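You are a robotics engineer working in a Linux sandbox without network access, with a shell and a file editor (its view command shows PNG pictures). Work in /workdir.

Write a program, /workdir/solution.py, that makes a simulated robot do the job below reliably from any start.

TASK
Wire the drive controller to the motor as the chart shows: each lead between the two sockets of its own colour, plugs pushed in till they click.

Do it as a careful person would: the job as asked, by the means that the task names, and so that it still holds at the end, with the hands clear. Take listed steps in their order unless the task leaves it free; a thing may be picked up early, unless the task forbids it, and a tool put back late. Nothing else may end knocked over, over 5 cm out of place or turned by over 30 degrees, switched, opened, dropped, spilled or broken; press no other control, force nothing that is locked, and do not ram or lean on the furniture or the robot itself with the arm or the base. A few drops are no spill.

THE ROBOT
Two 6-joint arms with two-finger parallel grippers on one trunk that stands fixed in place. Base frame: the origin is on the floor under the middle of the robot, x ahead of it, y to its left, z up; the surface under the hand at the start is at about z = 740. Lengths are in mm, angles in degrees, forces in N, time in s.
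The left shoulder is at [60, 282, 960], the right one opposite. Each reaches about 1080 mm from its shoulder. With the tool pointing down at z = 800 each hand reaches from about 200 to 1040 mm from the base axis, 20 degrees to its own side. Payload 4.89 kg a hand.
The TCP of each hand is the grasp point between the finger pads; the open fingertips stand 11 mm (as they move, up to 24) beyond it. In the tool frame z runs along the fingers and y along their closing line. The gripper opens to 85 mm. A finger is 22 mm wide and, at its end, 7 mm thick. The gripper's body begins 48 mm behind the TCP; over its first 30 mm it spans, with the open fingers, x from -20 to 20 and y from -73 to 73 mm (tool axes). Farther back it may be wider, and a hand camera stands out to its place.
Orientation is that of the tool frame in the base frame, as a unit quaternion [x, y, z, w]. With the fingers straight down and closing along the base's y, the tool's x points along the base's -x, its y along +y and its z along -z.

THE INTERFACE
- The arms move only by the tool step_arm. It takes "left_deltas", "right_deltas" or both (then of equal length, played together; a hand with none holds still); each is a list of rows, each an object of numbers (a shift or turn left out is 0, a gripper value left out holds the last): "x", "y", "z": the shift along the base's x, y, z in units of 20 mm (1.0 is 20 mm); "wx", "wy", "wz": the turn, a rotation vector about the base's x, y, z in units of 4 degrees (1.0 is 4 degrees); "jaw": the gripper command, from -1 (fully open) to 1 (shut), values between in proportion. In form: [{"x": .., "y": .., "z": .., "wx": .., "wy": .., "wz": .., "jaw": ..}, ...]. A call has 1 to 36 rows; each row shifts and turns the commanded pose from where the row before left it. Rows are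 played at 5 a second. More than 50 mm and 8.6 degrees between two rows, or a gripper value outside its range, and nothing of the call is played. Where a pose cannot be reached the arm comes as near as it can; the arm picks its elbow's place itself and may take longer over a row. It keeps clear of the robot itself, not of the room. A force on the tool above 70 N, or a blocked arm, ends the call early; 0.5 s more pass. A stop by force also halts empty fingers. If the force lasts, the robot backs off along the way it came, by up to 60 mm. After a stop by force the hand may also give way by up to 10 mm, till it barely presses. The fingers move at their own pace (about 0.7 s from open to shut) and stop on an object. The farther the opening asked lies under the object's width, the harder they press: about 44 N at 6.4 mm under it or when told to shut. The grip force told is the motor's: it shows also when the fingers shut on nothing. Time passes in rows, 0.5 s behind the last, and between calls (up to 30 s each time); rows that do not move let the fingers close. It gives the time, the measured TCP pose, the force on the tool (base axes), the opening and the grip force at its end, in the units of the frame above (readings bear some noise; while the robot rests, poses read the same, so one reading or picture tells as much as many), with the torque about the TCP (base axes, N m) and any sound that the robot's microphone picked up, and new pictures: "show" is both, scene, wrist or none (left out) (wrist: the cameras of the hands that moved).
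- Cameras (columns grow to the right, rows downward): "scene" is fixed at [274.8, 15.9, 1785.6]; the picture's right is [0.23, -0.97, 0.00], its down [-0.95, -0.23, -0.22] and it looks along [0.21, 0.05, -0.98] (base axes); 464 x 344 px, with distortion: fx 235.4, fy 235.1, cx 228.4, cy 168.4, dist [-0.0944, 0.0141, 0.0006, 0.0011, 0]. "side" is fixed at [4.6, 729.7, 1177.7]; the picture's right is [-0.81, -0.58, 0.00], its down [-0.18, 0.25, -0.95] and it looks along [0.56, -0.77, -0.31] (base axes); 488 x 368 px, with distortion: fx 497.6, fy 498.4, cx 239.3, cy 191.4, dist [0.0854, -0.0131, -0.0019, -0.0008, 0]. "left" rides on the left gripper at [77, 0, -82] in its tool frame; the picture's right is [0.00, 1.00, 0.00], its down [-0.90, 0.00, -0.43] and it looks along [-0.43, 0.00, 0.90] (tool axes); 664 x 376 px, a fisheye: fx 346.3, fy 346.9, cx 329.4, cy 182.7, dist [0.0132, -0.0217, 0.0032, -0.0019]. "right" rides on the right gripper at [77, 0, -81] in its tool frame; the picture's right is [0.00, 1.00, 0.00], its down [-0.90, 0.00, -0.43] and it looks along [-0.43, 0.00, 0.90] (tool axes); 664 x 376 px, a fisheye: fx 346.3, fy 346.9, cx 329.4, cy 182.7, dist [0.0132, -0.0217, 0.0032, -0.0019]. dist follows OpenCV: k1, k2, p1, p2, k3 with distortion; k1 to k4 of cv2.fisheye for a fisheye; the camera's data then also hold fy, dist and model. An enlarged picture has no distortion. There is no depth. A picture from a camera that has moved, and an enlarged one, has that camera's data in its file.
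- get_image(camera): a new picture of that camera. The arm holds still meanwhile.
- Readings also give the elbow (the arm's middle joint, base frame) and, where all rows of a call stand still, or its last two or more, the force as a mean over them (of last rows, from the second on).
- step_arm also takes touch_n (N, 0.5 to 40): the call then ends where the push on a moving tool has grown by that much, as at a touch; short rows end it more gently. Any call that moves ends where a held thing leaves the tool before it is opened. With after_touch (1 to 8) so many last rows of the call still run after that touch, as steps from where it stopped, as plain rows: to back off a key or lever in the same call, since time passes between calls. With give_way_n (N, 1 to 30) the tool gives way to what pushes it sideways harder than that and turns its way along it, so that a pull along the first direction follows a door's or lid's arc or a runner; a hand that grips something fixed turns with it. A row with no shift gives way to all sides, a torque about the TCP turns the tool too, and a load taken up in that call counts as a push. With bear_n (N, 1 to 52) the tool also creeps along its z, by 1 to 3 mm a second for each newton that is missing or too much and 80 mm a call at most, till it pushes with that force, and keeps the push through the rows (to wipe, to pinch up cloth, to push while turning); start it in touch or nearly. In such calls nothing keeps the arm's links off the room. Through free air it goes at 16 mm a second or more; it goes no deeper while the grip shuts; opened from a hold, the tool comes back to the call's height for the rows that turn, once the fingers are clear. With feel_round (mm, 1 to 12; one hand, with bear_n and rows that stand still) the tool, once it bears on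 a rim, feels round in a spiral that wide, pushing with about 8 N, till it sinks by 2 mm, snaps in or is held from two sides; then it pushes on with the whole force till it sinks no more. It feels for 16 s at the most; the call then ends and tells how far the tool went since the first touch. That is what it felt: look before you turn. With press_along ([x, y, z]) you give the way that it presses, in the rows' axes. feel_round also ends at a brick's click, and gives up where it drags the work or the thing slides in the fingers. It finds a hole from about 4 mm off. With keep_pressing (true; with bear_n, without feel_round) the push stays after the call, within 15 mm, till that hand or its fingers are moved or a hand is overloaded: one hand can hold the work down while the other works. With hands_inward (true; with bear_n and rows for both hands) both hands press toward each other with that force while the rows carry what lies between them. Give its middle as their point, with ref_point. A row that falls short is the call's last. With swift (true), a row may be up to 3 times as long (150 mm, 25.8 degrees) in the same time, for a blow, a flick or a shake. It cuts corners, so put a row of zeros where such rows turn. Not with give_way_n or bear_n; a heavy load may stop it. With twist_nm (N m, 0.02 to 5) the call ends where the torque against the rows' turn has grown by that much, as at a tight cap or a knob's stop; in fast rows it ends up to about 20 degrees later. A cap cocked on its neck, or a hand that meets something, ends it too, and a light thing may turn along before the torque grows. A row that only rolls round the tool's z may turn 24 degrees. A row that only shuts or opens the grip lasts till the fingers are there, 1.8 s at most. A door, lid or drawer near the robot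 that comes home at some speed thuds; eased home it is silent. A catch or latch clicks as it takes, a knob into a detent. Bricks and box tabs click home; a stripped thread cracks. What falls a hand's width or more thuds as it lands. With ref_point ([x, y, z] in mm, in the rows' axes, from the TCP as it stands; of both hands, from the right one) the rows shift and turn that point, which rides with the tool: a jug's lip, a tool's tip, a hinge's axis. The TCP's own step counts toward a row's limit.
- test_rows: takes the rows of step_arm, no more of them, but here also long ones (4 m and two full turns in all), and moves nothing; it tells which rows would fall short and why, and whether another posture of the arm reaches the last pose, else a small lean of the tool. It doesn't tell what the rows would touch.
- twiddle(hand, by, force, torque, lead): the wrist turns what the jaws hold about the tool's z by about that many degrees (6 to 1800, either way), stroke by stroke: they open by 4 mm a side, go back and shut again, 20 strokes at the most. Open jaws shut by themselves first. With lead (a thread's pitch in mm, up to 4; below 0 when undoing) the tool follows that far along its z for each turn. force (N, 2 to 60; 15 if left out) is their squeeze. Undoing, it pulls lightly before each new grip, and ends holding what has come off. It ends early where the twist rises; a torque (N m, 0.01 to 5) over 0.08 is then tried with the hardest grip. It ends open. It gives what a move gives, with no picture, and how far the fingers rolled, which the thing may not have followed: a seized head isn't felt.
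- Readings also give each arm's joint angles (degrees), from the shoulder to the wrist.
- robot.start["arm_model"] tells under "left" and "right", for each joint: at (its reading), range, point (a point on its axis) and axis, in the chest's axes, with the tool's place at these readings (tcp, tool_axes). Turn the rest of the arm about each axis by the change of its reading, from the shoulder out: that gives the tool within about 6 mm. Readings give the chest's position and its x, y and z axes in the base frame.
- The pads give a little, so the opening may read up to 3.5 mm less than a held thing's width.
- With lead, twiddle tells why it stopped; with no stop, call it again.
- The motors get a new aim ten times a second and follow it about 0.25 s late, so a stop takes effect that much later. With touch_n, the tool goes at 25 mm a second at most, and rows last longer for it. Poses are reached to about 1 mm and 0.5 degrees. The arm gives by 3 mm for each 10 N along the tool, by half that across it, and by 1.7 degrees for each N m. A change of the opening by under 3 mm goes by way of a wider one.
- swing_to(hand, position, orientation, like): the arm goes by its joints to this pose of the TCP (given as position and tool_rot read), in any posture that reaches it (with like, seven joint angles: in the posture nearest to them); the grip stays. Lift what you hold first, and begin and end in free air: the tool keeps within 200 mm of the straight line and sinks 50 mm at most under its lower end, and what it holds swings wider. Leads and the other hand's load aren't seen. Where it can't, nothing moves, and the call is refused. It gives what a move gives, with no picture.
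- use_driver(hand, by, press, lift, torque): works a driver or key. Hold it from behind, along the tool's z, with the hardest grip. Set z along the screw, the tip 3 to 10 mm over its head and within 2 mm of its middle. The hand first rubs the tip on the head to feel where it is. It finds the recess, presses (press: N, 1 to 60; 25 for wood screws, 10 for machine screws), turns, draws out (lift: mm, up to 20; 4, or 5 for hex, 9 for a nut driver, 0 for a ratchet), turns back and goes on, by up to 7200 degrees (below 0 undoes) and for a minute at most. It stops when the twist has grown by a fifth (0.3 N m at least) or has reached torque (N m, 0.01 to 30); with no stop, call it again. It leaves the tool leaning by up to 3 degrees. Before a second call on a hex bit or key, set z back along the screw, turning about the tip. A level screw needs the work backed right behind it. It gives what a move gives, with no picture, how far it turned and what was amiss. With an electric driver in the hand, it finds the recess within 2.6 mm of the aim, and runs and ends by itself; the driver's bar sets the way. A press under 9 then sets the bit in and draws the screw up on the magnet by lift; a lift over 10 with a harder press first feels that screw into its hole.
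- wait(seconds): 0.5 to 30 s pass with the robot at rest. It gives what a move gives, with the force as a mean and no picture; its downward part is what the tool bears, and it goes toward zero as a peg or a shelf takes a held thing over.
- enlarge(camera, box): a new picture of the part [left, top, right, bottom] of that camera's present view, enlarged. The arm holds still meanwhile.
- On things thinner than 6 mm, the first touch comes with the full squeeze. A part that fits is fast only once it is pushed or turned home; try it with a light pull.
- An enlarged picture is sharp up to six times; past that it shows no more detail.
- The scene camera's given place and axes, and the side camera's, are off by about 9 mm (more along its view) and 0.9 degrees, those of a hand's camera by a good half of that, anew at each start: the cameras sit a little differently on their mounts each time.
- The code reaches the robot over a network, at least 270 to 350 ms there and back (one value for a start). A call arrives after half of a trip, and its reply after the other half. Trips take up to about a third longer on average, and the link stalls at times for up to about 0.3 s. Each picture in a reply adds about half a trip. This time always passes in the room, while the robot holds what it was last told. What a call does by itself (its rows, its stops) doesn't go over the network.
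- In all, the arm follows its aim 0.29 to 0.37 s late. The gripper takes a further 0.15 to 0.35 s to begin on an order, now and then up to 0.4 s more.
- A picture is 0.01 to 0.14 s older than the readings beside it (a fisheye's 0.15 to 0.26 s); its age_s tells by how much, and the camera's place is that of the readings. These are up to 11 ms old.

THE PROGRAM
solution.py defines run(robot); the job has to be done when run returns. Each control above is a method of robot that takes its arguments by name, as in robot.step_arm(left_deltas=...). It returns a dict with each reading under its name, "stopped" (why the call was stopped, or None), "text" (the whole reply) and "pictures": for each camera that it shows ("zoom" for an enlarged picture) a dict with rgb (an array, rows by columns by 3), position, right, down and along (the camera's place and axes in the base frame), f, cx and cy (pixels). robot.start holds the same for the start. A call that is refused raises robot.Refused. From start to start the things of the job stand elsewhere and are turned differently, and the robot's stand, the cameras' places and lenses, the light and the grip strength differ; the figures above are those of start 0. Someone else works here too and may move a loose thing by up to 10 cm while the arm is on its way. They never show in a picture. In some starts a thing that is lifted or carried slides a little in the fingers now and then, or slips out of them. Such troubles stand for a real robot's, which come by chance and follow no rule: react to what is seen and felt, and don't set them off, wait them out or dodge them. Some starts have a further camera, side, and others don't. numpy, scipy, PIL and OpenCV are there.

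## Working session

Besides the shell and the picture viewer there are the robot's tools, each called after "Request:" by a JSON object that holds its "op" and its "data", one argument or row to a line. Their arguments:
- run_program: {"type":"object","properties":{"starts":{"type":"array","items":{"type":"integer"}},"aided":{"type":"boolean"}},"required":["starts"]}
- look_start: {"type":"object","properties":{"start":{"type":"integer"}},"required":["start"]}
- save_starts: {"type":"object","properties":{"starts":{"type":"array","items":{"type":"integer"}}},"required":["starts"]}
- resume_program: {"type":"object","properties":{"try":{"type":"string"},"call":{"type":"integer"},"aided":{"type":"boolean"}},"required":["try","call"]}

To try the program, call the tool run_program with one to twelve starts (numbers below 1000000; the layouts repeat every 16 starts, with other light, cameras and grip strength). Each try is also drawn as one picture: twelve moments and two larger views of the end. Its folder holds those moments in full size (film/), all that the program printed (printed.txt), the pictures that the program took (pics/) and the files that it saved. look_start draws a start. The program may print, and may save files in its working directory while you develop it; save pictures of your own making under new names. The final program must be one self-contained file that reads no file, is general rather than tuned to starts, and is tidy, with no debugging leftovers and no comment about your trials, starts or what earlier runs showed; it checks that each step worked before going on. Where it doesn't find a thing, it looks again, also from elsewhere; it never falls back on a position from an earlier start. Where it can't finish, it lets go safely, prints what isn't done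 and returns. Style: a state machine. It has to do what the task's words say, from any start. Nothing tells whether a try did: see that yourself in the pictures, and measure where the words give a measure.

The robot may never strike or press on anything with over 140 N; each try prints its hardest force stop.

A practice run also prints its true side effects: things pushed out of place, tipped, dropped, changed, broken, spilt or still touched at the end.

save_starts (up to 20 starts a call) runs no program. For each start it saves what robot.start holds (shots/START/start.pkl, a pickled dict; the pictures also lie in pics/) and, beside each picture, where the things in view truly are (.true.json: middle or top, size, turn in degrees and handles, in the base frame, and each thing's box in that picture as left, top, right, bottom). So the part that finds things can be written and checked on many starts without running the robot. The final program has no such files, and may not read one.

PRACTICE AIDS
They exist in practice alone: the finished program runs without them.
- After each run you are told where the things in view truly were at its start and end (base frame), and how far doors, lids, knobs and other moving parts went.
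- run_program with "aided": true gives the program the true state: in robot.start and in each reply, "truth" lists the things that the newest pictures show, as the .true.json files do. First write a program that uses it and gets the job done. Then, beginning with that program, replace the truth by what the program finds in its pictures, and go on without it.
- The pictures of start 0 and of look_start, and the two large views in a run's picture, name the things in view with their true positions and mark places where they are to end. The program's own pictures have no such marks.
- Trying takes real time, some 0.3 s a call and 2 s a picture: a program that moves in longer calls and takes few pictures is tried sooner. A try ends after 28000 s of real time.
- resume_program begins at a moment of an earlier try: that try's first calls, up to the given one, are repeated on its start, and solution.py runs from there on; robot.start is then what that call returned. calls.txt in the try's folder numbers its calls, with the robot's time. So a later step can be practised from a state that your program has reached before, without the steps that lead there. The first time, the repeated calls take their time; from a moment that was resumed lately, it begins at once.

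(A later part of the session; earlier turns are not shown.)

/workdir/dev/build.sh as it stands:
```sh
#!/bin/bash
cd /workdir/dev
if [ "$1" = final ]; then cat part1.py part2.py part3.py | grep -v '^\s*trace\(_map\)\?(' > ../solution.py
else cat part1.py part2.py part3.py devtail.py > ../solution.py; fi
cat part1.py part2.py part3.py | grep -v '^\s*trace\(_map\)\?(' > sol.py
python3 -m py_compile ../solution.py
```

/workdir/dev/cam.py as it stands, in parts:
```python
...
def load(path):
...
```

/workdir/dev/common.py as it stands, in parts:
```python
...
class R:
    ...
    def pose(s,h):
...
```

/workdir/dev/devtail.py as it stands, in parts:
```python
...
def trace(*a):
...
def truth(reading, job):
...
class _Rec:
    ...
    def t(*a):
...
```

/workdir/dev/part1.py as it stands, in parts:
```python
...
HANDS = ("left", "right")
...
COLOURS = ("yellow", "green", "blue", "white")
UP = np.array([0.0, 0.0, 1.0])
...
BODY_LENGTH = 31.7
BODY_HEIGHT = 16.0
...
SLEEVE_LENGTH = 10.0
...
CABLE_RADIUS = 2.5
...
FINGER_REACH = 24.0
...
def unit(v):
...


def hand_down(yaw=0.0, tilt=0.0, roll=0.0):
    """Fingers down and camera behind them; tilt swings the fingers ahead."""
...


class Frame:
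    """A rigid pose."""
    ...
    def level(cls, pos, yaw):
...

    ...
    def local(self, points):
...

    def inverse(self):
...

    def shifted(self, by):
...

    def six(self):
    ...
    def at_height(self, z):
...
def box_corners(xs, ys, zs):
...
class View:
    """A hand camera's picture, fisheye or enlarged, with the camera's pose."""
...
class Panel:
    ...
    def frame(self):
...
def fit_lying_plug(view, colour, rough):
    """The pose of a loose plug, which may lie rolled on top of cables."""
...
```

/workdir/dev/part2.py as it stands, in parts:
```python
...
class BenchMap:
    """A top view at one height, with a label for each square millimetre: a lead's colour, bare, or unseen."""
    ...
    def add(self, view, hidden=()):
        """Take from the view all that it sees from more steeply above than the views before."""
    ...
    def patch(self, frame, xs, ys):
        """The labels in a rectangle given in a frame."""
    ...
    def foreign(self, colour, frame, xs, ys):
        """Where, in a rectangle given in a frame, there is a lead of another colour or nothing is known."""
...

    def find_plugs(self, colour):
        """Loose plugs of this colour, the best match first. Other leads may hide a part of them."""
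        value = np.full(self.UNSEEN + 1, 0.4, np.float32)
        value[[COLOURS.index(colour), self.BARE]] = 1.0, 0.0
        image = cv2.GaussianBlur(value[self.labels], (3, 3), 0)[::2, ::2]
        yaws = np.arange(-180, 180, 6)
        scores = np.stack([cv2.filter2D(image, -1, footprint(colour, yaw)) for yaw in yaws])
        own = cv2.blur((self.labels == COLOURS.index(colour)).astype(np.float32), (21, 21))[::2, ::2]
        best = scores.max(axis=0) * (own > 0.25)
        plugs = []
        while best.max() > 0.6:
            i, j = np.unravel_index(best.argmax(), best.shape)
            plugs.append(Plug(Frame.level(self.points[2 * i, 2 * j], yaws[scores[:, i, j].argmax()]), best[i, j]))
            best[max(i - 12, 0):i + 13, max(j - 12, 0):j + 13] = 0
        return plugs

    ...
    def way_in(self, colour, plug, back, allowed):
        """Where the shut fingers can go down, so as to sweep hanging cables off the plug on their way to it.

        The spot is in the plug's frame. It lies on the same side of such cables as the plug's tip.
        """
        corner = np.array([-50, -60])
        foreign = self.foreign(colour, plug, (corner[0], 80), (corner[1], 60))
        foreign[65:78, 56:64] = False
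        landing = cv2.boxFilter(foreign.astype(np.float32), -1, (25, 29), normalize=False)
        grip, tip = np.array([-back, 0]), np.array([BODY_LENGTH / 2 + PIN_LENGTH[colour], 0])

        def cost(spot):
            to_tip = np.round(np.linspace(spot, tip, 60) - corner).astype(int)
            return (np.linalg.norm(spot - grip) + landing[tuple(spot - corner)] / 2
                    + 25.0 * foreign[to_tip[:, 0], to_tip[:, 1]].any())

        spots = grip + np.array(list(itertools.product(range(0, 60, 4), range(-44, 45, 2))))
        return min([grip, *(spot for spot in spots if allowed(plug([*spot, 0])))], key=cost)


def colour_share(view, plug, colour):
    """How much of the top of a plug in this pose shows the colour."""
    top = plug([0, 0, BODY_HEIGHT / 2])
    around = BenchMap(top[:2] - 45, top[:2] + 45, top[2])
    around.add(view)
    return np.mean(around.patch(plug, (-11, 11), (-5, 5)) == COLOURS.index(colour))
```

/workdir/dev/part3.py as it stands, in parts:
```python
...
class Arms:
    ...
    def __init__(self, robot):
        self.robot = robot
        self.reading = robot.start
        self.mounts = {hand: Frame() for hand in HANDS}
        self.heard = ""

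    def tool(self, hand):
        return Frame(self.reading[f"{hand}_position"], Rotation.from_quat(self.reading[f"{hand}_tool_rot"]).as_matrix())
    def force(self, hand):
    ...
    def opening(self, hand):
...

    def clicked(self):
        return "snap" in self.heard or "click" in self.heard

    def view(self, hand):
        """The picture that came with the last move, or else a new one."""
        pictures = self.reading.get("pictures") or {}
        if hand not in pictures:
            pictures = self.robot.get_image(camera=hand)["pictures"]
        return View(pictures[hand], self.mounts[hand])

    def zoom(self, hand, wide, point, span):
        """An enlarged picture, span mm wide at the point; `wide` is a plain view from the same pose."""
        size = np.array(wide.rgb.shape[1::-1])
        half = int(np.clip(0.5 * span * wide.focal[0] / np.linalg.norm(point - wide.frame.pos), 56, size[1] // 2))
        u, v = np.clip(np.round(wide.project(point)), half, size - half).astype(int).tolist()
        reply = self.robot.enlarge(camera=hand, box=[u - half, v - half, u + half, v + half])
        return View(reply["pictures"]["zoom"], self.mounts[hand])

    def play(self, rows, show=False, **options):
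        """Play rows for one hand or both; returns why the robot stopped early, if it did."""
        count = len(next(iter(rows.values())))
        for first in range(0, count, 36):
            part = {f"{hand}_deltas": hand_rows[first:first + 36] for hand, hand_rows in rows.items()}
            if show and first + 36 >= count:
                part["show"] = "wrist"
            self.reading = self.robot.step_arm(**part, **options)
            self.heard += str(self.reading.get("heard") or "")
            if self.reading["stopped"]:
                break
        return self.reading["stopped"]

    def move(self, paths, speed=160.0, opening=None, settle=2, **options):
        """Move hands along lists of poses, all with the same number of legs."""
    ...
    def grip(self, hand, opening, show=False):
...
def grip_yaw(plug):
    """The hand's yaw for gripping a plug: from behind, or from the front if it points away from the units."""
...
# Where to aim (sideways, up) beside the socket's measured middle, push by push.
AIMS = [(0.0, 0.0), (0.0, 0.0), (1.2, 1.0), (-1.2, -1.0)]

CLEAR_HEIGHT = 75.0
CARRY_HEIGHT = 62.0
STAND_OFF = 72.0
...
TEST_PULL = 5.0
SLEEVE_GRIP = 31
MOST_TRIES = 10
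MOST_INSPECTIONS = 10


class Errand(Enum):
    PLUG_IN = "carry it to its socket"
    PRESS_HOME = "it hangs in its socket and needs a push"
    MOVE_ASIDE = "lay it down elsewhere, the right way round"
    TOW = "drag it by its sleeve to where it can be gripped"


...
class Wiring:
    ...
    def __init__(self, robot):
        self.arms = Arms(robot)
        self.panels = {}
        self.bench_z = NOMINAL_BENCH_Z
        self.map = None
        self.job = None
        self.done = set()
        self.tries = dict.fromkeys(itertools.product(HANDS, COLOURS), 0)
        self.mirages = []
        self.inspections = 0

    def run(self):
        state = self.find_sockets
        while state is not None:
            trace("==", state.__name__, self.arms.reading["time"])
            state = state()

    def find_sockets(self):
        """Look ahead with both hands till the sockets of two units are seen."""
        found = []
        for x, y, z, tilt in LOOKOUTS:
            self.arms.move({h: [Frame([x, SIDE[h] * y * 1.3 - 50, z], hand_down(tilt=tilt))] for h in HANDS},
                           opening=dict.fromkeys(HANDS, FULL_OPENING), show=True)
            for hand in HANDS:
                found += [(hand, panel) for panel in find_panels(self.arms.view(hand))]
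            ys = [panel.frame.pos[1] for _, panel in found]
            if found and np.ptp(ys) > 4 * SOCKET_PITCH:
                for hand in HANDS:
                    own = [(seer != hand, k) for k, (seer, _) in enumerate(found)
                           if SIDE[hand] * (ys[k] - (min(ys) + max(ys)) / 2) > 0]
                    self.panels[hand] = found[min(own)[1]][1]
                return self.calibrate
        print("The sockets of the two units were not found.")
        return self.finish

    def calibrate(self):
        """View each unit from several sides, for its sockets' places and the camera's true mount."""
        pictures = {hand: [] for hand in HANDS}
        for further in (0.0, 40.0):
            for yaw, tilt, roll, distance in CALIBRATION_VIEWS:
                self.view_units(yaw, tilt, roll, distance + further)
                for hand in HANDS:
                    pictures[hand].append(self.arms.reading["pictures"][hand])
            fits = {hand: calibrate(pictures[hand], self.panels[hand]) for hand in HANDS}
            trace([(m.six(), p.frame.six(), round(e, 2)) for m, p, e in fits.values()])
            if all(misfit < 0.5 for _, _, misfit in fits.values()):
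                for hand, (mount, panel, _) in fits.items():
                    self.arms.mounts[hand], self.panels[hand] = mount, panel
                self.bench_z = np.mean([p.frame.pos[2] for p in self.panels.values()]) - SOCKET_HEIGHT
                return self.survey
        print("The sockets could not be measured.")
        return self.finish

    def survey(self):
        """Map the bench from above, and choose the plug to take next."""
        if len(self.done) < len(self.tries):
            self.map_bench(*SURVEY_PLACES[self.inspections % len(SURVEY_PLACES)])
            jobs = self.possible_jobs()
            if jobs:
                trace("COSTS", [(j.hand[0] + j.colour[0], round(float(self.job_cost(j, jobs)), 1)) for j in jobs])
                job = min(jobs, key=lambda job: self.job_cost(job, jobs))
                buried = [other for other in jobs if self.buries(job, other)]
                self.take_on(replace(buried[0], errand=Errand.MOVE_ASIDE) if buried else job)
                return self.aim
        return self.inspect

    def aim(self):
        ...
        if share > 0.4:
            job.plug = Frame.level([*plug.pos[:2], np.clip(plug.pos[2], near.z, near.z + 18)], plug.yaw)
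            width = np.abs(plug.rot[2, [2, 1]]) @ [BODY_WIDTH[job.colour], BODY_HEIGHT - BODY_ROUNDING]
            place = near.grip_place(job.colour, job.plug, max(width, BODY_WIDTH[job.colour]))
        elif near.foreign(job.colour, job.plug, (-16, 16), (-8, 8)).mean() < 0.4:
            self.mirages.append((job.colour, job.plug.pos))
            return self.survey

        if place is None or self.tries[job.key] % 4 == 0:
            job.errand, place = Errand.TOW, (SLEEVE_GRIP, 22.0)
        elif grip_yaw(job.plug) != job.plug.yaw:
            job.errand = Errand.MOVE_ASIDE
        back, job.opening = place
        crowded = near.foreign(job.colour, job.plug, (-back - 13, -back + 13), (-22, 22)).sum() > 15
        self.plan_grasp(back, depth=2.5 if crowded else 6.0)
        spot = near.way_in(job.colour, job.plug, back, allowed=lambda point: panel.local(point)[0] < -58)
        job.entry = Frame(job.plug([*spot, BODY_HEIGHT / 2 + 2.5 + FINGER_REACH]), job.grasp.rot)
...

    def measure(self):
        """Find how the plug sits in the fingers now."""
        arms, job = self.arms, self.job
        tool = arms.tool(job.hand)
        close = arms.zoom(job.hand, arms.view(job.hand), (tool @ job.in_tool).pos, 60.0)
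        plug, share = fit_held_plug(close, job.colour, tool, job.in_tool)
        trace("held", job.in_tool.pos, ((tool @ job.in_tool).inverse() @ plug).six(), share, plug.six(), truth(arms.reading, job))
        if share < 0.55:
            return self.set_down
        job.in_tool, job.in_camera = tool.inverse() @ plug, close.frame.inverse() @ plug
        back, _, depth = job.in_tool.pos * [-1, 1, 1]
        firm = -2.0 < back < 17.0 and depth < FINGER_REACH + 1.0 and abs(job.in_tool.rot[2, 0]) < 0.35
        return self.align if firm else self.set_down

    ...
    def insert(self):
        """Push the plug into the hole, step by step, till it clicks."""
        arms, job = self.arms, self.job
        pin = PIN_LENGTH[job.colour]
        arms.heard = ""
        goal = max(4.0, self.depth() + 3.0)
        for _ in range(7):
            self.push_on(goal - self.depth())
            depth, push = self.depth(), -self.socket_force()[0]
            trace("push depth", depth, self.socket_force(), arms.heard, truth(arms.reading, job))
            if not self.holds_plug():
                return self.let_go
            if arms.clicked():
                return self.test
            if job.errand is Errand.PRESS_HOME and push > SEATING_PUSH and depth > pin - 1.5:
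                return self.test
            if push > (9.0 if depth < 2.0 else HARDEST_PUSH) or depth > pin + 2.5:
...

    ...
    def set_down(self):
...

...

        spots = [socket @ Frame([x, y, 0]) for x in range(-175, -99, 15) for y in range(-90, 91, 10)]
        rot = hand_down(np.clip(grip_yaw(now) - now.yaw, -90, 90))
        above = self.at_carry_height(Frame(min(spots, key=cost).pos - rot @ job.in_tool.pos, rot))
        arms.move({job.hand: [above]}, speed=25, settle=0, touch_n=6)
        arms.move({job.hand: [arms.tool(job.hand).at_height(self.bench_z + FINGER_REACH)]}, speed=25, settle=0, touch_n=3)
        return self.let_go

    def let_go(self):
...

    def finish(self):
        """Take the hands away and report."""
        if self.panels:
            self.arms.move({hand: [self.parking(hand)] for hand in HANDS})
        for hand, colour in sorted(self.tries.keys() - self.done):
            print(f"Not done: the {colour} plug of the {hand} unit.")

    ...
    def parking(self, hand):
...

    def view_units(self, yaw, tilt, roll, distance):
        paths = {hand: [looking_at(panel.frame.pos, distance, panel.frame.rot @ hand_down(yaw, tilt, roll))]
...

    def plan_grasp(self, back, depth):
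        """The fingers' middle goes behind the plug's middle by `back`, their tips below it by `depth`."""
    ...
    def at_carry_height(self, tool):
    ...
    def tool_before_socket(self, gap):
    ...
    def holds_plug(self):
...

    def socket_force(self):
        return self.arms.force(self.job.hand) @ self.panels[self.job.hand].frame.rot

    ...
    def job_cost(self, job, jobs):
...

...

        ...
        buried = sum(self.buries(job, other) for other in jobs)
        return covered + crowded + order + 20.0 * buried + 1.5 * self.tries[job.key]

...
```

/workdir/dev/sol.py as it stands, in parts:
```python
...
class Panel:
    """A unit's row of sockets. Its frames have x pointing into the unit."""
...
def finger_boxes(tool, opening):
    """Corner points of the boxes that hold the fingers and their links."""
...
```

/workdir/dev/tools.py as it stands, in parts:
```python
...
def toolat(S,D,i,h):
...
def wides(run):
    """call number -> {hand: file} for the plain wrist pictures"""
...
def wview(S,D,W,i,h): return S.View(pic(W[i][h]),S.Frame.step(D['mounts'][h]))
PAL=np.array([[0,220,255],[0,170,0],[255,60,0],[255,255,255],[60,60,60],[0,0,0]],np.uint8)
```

View /tmp/m.png

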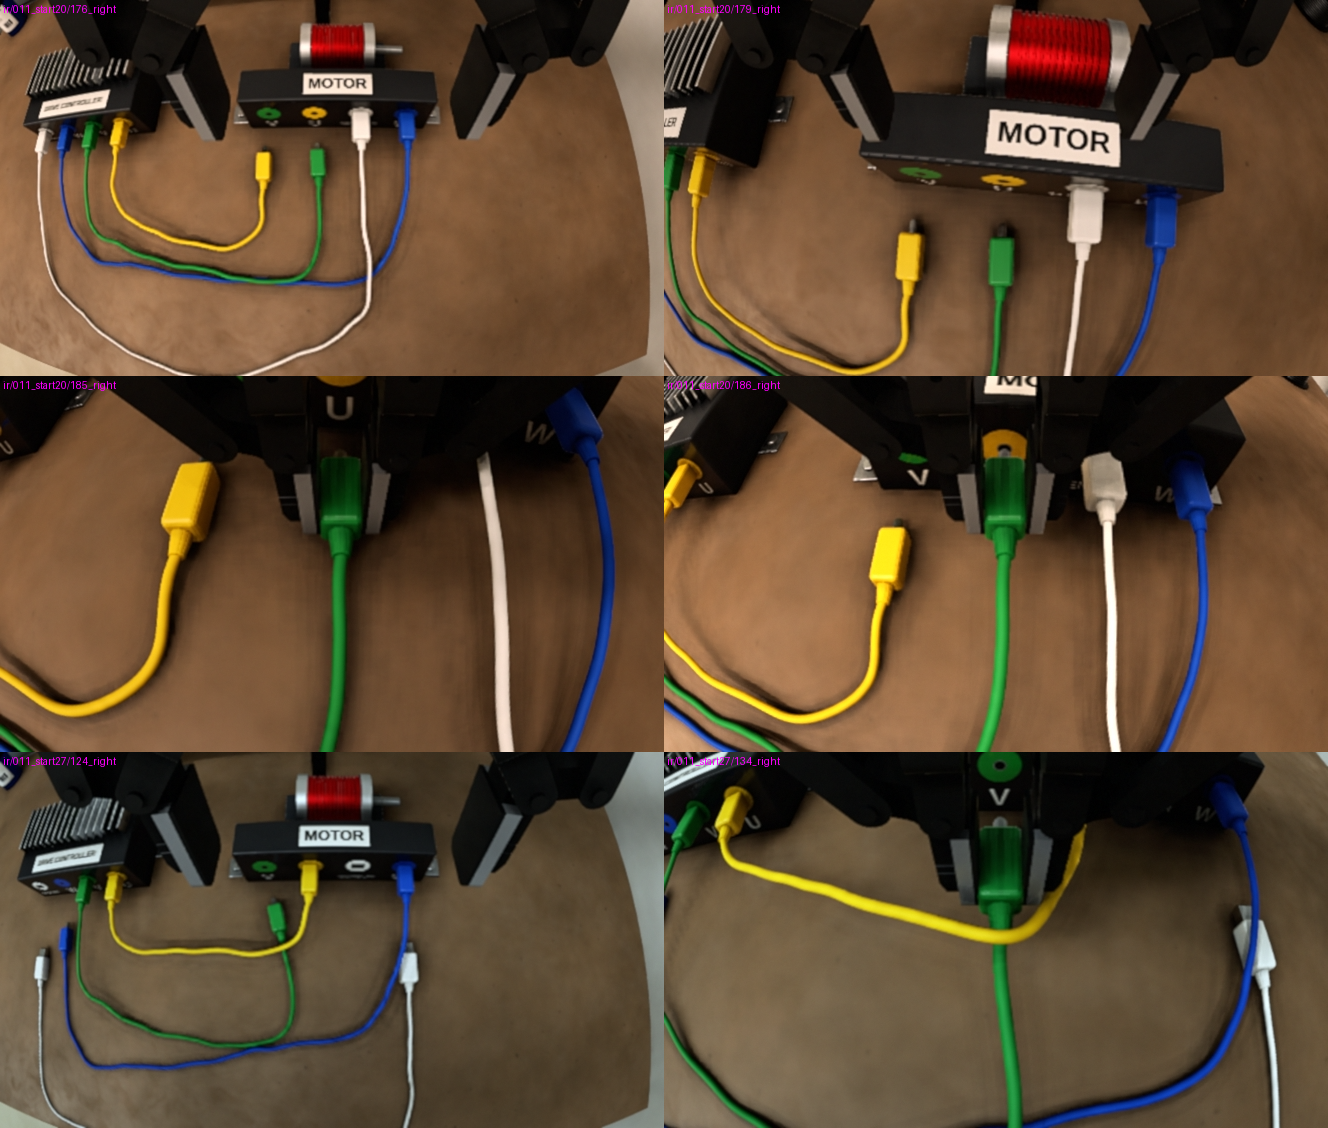

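```bash
cd /workdir/dev; python3 - <<'E'
import pickle,glob
s=set()
for f in glob.glob('/workdir/runs/01[01]_*/log.pkl'):
    for n,k,o in pickle.load(open(f,'rb'))['log']:
        if o.get('heard'): s.add((n,repr(o['heard'])))
print(s)
E
cp part2.py part2_v11.py; cp part3.py part3_v11.py; rm part2_old.py part3_old.py
python3 - <<'E'
import re
def sub(s,a,b,n=1):
    assert s.count(a)==n,(a,s.count(a)); return s.replace(a,b)
p=open('part2.py').read()
p=sub(p,'''    def find_plugs(self, colour):
        """Loose plugs of this colour, the best match first. Other leads may hide a part of them."""
        value = np.full(self.UNSEEN + 1, 0.4, np.float32)
        value[[COLOURS.index(colour), self.BARE]] = 1.0, 0.0
        image = cv2.GaussianBlur(value[self.labels], (3, 3), 0)[::2, ::2]
''','''    def likeness(self, colour, labels):
        """How well each label fits a lead of this colour, which others may hide."""
        value = np.full(self.UNSEEN + 1, 0.4, np.float32)
        value[[COLOURS.index(colour), self.BARE]] = 1.0, 0.0
        return value[labels]

    def find_plugs(self, colour):
        """Loose plugs of this colour, the best match first."""
        image = cv2.GaussianBlur(self.likeness(colour, self.labels), (3, 3), 0)[::2, ::2]
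''')
p=sub(p,'''        return min([grip, *(spot for spot in spots if allowed(plug([*spot, 0])))], key=cost)

''','''        return min([grip, *(spot for spot in spots if allowed(plug([*spot, 0])))], key=cost)

    def follow_cable(self, colour, plug):
        """Frames 5 mm apart on the cable behind a plug, with x toward the plug."""

        def match(frame):
            return self.likeness(colour, self.patch(frame, (-17, -3), (-3, 3))).mean()

        frames = [plug @ Frame([-BODY_LENGTH / 2 - SLEEVE_LENGTH - 5, 0, 0])]
        while len(frames) < 28:
            ahead = max((frames[-1] @ Frame.level([0, 0, 0], bend) for bend in sorted(range(-36, 37, 6), key=abs)), key=match)
            if match(ahead) < 0.25:
                break
            frames.append(ahead @ Frame([-5, 0, 0]))
        return frames

    def tow_place(self, colour, plug, allowed):
        """Where a plug's cable can best be gripped, beyond the leads that lie across it near the plug."""
        frames = self.follow_cable(colour, plug)
        crossed = [self.foreign(colour, frame, (-3, 3), (-2, 2)).mean() > 0.3 for frame in frames[:14]]

        def cost(k):
            return (2.0 * k + self.foreign(colour, frames[k], (-14, 14), (-19, 19)).sum()
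                    + 200.0 * any(crossed[k:]) + 1000.0 * (not allowed(frames[k])))

        return frames[min(range(len(frames)), key=cost)]

''')
p=sub(p,'''def colour_share(view, plug, colour):
    """How much of the top of a plug in this pose shows the colour."""
    top = plug([0, 0, BODY_HEIGHT / 2])
    around = BenchMap(top[:2] - 45, top[:2] + 45, top[2])
    around.add(view)
    return np.mean(around.patch(plug, (-11, 11), (-5, 5)) == COLOURS.index(colour))
''','''def open_share(view, plug, colour):
    """How much of the top of a plug in this pose is not under a cable. Shaded white looks like the bench."""
    top = plug([0, 0, BODY_HEIGHT / 2])
    around = BenchMap(top[:2] - 45, top[:2] + 45, top[2])
    around.add(view)
    own = [COLOURS.index(colour), BenchMap.BARE] if colour == "white" else [COLOURS.index(colour)]
    return np.isin(around.patch(plug, (-11, 11), (-5, 5)), own).mean()
''')
open('part2.py','w').write(p)

p=open('part3.py').read()
p=sub(p,'''        self.heard = ""

    def tool''','''        self.sounds = ""

    def call(self, control, **arguments):
        reply = getattr(self.robot, control)(**arguments)
        self.sounds += str(reply.get("heard") or "")
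        return reply

    def heard(self, sound):
        """Whether there was such a sound since the last asking."""
        before, self.sounds = self.sounds, self.sounds.replace(sound, "")
        return sound in before

    def tool''')
p=sub(p,'''    def clicked(self):
        return "snap" in self.heard or "click" in self.heard

    def view(self, hand):
        """The picture that came with the last move, or else a new one."""
        pictures = self.reading.get("pictures") or {}
        if hand not in pictures:
            pictures = self.robot.get_image(camera=hand)["pictures"]
        return View(pictures[hand], self.mounts[hand])
''','''    def clicked(self):
        return self.heard("snap") | self.heard("click")

    def picture(self, hand):
        """The picture that came with the last move, or else a new one."""
        pictures = self.reading.get("pictures") or {}
        if hand not in pictures:
            pictures = self.call("get_image", camera=hand)["pictures"]
        return pictures[hand]

    def view(self, hand):
        return View(self.picture(hand), self.mounts[hand])
''')
p=sub(p,'self.robot.enlarge(camera=hand,','self.call("enlarge", camera=hand,')
p=sub(p,'''            self.reading = self.robot.step_arm(**part, **options)
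            self.heard += str(self.reading.get("heard") or "")
''','''            self.reading = self.call("step_arm", **part, **options)
''')
p=sub(p,'self.arms.reading["pictures"][hand]','self.arms.picture(hand)')
p=sub(p,'''SLEEVE_GRIP = 31
MOST_TRIES = 10
MOST_INSPECTIONS = 10
''','''LIGHT_TOUCH = 4.0
MOST_TRIES = 14
MOST_INSPECTIONS = 14
MOST_REFUSALS = 4
''')
p=sub(p,'''AIMS = [(0.0, 0.0), (0.0, 0.0), (1.2, 1.0), (-1.2, -1.0)]
''','''AIMS = [(0.0, 0.0), (0.0, 0.0), (1.2, 1.0), (-1.2, -1.0)]
# A short lead is taut once both its ends are in; it is closed late, so that no other plug gets hooked under it.
CLOSING_COST = {"yellow": 12.0, "green": 1.5, "blue": 0.0, "white": 0.0}
''')
p=sub(p,'''    TOW = "drag it by its sleeve to where it can be gripped"
''','''    ROLL_OVER = "its flat blade stands on edge; tip it over"
''')
p=sub(p,'''        self.mirages = []
        self.inspections = 0

    def run(self):
        state = self.find_sockets
        while state is not None:
            trace("==", state.__name__, self.arms.reading["time"])
            state = state()
''','''        self.snagged = set()
        self.mirages = []
        self.inspections = 0

    def run(self):
        state, refusals = self.find_sockets, 0
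        while state is not None:
            trace("==", state.__name__, self.arms.reading["time"])
            try:
                state = state()
            except self.arms.robot.Refused as refusal:
                print("A call was refused:", refusal)
                refusals += 1
                state = self.report if refusals >= MOST_REFUSALS else self.let_go if self.job else self.park
''')
p=sub(p,'return self.finish','return self.park',3)
p=sub(p,'''        """Map the bench from above, and choose the plug to take next."""
        if len(self.done) < len(self.tries):
''','''        """Map the bench from above, and choose the plug to take next. A pop means that a plug has come out."""
        if not self.arms.heard("pop") and len(self.done) < len(self.tries):
''')
a=p.index('        if place is None or self.tries[job.key] % 4 == 0:'); b=p.index('    def measure(self):')
p=p[:a]+'''        if (place is None or not self.has_room(job.plug @ Frame([-place[0], 0, 0]))
                or job.key in self.snagged or self.tries[job.key] % 3 == 0):
            return self.tow
        if grip_yaw(job.plug) != job.plug.yaw:
            job.errand = Errand.MOVE_ASIDE
        back, job.opening = place
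        crowded = near.foreign(job.colour, job.plug, (-back - 13, -back + 13), (-22, 22)).sum() > 15
        self.plan_grasp(back, depth=2.5 if crowded else 6.0)
        spot = near.way_in(job.colour, job.plug, back, allowed=lambda point: panel.local(point)[0] < -58)
        job.entry = Frame(job.plug([*spot, BODY_HEIGHT / 2 + 2.5 + FINGER_REACH]), job.grasp.rot)
        trace("plan", job.errand.name, back, job.opening, crowded, spot)
        return self.reach

    def tow(self):
        """Grip the cable of a plug that cannot be taken where it lies, and drag it away from the unit."""
        arms, job = self.arms, self.job
        self.snagged.discard(job.key)
        panel = self.panels[job.hand].frame
        place = self.map.tow_place(job.colour, job.plug, allowed=self.has_room)
        grasp = Frame([*place.pos[:2], self.bench_z + FINGER_REACH + 1.0], hand_down(grip_yaw(place)))
        self.come_above(grasp, opening=18.0)
        arms.move({job.hand: [grasp]}, speed=25, settle=1, touch_n=LIGHT_TOUCH)
        arms.grip(job.hand, 1.5, show=True)
        trace("tow", place.pos, place.yaw, arms.tool(job.hand).pos - grasp.pos, arms.opening(job.hand), arms.force(job.hand))
        if abs(arms.opening(job.hand) - 2 * CABLE_RADIUS) < 2.5:
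            plug_x, grip_x = panel.local([job.plug.pos, grasp.pos])[:, 0]
            way = max(plug_x - grip_x + 10.0, plug_x + 115.0)
            end = grasp.shifted(-np.clip(way, 0.0, max(grip_x + 290.0, 20.0)) * panel.rot[:, 0])
            path = [grasp.shifted(14 * UP), end.shifted(14 * UP), end.shifted(5 * UP)]
            arms.move({job.hand: path}, speed=25, touch_n=LIGHT_TOUCH, show=True)
        return self.let_go

    def reach(self):
        """Bring the shut fingers just above the plug, pushing aside the cables that hang over it."""
        arms, job = self.arms, self.job
        self.come_above(job.entry, opening=1.0)
        path = [job.entry, job.grasp.at_height(job.entry.pos[2])]
        stopped = arms.move({job.hand: path}, speed=25, settle=0, touch_n=LIGHT_TOUCH)
        trace("reach", arms.tool(job.hand).pos - job.grasp.pos, arms.force(job.hand), truth(arms.reading, job))
        arms.grip(job.hand, job.opening, show=True)
        return self.rise if stopped else self.centre

    def centre(self):
        """Look between the open fingers, and follow the plug if it has shifted."""
        arms, job = self.arms, self.job
        close = arms.zoom(job.hand, arms.view(job.hand), job.plug.pos, 70.0)
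        plug, share = fit_lying_plug(close, job.colour, job.plug)
        trace("centre", (job.plug.inverse() @ plug).six(), share, plug.six(), truth(arms.reading, job))
        shift = job.plug.local(plug.pos)
        if share > 0.5 and abs(shift[1]) > 1.0:
            aside = shift[1] * job.plug.rot[:, 1]
            job.plug, job.grasp = job.plug.shifted(aside), job.grasp.shifted(aside)
            arms.move({job.hand: [job.grasp.at_height(job.entry.pos[2])]}, speed=15, settle=1)
        return self.grasp

    def grasp(self):
        """Go down around the plug, close on it, and see that it is alone between the fingers."""
        arms, job = self.arms, self.job
        arms.move({job.hand: [job.grasp]}, speed=25, settle=1, touch_n=LIGHT_TOUCH)
        trace("down", arms.tool(job.hand).pos - job.grasp.pos, arms.force(job.hand))
        if arms.tool(job.hand).pos[2] - FINGER_REACH > job.plug.pos[2] + 1.5:
            return self.rise
        arms.grip(job.hand, 0.0, show=True)
        tool = arms.tool(job.hand)
        job.in_tool = tool.inverse() @ job.plug
        job.in_tool.pos[1] = 0.0
        bare = open_share(arms.view(job.hand), tool @ job.in_tool, job.colour)
        trace("grip", arms.opening(job.hand), arms.reading[job.hand + "_grip_force"], "bare", bare, truth(arms.reading, job))
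        if job.errand is Errand.PRESS_HOME:
            return self.straighten if self.holds_plug() else self.let_go
        if job.colour == "white" and abs(arms.opening(job.hand) - BODY_HEIGHT) < 0.7:
            job.errand = Errand.ROLL_OVER
        elif not self.holds_plug():
            return self.let_go
        fussy = job.errand is Errand.PLUG_IN and self.tries[job.key] < 3
        return self.carry if bare > (0.85 if fussy else 0.3) else self.let_go

    def carry(self):
        """Lift the plug over the other leads and bring it near its socket; if it snags, put it back."""
        arms, job = self.arms, self.job
        start = arms.tool(job.hand)
        path = [self.at_carry_height(start)]
        if job.errand is Errand.PLUG_IN:
            path.append(self.at_carry_height(self.tool_before_socket(STAND_OFF)))
        stopped = arms.move({job.hand: path}, speed=25, touch_n=LIGHT_TOUCH, show=True)
        trace("carry", arms.force(job.hand), arms.opening(job.hand), truth(arms.reading, job))
        if arms.opening(job.hand) < BODY_HEIGHT / 2:
            return self.let_go
        if stopped:
            self.snagged.add(job.key)
            arms.move({job.hand: [start.at_height(arms.tool(job.hand).pos[2]), start.shifted(4 * UP)]}, speed=25, touch_n=12)
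            return self.let_go
        return self.measure if job.errand is Errand.PLUG_IN and self.holds_plug() else self.set_down

'''+p[b:]
p=sub(p,'''        arms.heard = ""
        goal''','''        arms.clicked()
        goal''')
p=sub(p,'arms.heard, truth','arms.sounds, truth',2)
p=sub(p,'''        rot = hand_down(np.clip(grip_yaw(now) - now.yaw, -90, 90))
        above = self.at_carry_height(Frame(min(spots, key=cost).pos - rot @ job.in_tool.pos, rot))
        arms.move({job.hand: [above]}, speed=25, settle=0, touch_n=6)
        arms.move({job.hand: [arms.tool(job.hand).at_height(self.bench_z + FINGER_REACH)]}, speed=25, settle=0, touch_n=3)
        return self.let_go
''','''        roll = 55.0 * (-1) ** self.tries[job.key] if job.errand is Errand.ROLL_OVER else 0.0
        rot = hand_down(np.clip(grip_yaw(now) - now.yaw, -90, 90), roll=roll)
        above = self.at_carry_height(Frame(min(spots, key=cost).pos - rot @ job.in_tool.pos, rot))
        arms.move({job.hand: [above]}, speed=25, touch_n=6)
        down = arms.tool(job.hand).at_height(self.bench_z + FINGER_REACH + (10.0 if roll else 1.0))
        arms.move({job.hand: [down]}, speed=25, settle=0, touch_n=6)
        return self.let_go
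''')
p=sub(p,'''    def finish(self):
        """Take the hands away and report."""
        if self.panels:
            self.arms.move({hand: [self.parking(hand)] for hand in HANDS})
        for hand''','''    def park(self):
        """Take the hands away from the work."""
        if self.panels:
            self.arms.move({hand: [self.parking(hand)] for hand in HANDS})
        return self.report

    def report(self):
        for hand''')
p=sub(p,'''    def view_units(self''','''    def come_above(self, pose, opening):
        hand = self.job.hand
        self.arms.move({hand: [pose.at_height(self.bench_z + CLEAR_HEIGHT + FINGER_REACH)]}, speed=100, opening={hand: opening})

    def view_units(self''')
p=sub(p,'''    def socket_force(self):''','''    def has_room(self, place):
        """Whether the gripper's body stays clear of the unit when it grips at this place on the bench."""
        body = place(box_corners((-20, 20), (-62, 62), (0,)))
        return self.panels[self.job.hand].frame.local(body)[:, 0].max() < -4.0

    def socket_force(self):''')
p=sub(p,'''        return covered + crowded + order + 20.0 * buried + 1.5 * self.tries[job.key]''','''        closing = CLOSING_COST[job.colour] * any(colour == job.colour for _, colour in self.done)
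        return covered + crowded + order + closing + 20.0 * buried + 1.5 * self.tries[job.key]''')
open('part3.py','w').write(p)
E
./build.sh; python3 -c "import sol"; grep -n "finish\|colour_share\|TOW" part3.py
```

```text
{('step_arm', "'snap'"), ('step_arm', "'pop'")}
```

```bash
cd /workdir/dev; cat > t5.py <<'E'
from tools import *
import sol as S, sys, re
tiles=[]
for run,calls in (('011_start45',(137,179,245,322)),('011_start30',(94,)),('011_start38',(162,189)),('011_start27',(96,))):
    D,W=wides(run)
    P={h:S.Panel(c) for h,c in D['panels'].items()}
    for i in calls:
        l,r=(P[h].frame.pos for h in S.HANDS)
        M=S.BenchMap([l[0]-380,r[1]-200],[l[0]-4,l[1]+200],748)
        T=[t for t in D['log'][i-1][2]['truth'] if t['name'].endswith('plug') and t['centre'][2]>770]
        seated=[S.Frame(t['centre'])(S.box_corners((-27,19),(-11,11),(-10,10))) for t in T]
        for h in S.HANDS: M.add(wview(S,D,W,i,h),[*S.finger_boxes(toolat(S,D,i,h),85),*seated])
        im=cv2.resize(PAL[M.labels],None,fx=1,fy=1,interpolation=0).copy()
        for c in S.COLOURS:
            for p in M.find_plugs(c)[:2]:
                for f in M.follow_cable(c,p.pose):
                    q=f.pos[:2]-M.low; cv2.circle(im,(int(q[1]),int(q[0])),1,(255,0,255),-1)
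                f=M.tow_place(c,p.pose,lambda f:True)
                q=f(S.box_corners((-11,11),(-16,16),(0,)))[[0,1,3,2],:2]-M.low
                cv2.polylines(im,[q[:,::-1].astype(np.int32)],True,(0,0,255),1)
        tiles.append(im[::-1,::-1])
w=max(t.shape[1] for t in tiles); h=max(t.shape[0] for t in tiles)
tiles=[cv2.copyMakeBorder(t,0,h-t.shape[0]+4,0,w-t.shape[1]+4,cv2.BORDER_CONSTANT,value=(128,128,128)) for t in tiles]
cv2.imwrite('/tmp/m.png',np.vstack([np.hstack(tiles[k:k+2]) for k in range(0,8,2)]))
E
python3 t5.py
```

```text
(no output)
```

View /tmp/m.png

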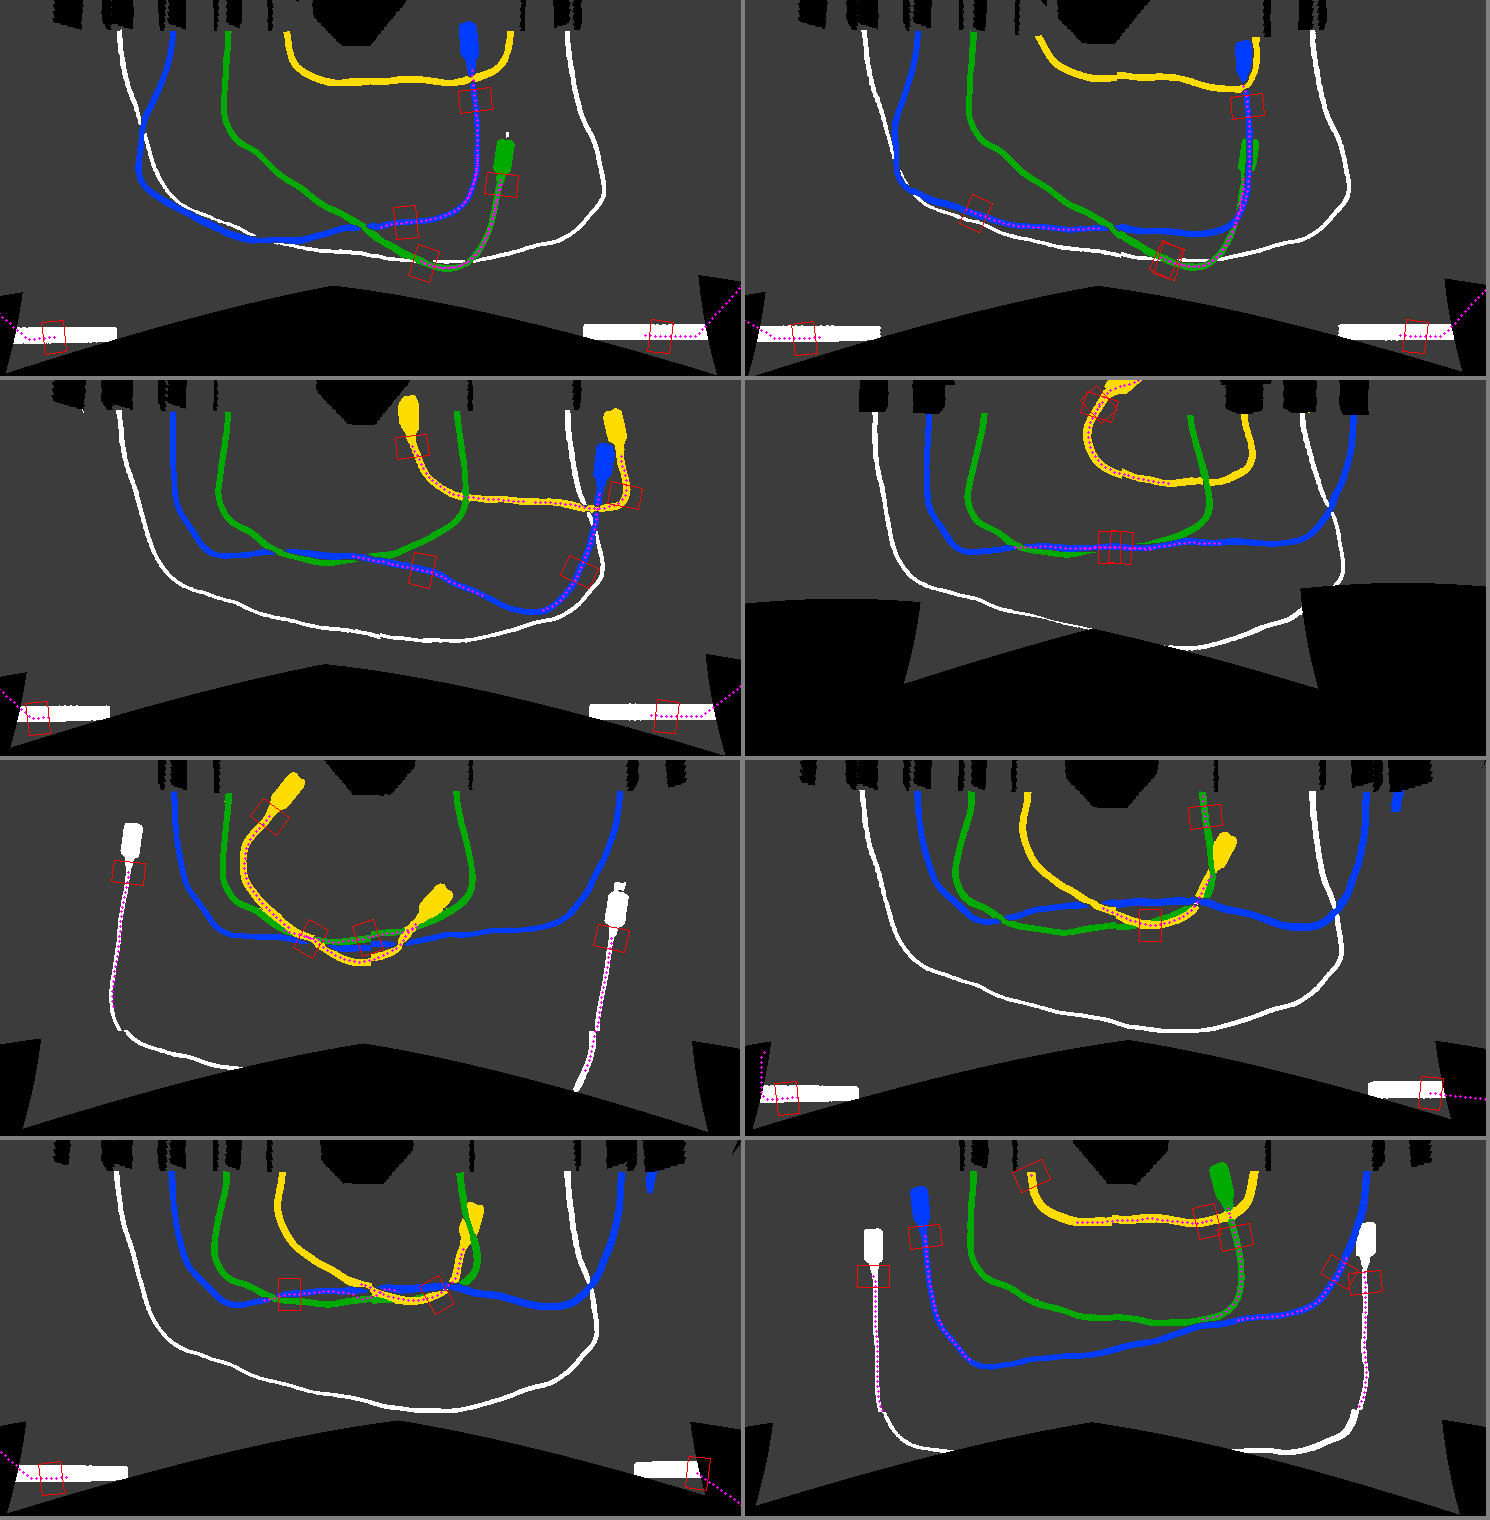

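```bash
cd /workdir/dev; sed -i 's/+ 200.0 \* any(crossed/+ 120.0 * any(crossed/' part2.py; ./build.sh
```

```text
(no output)
```

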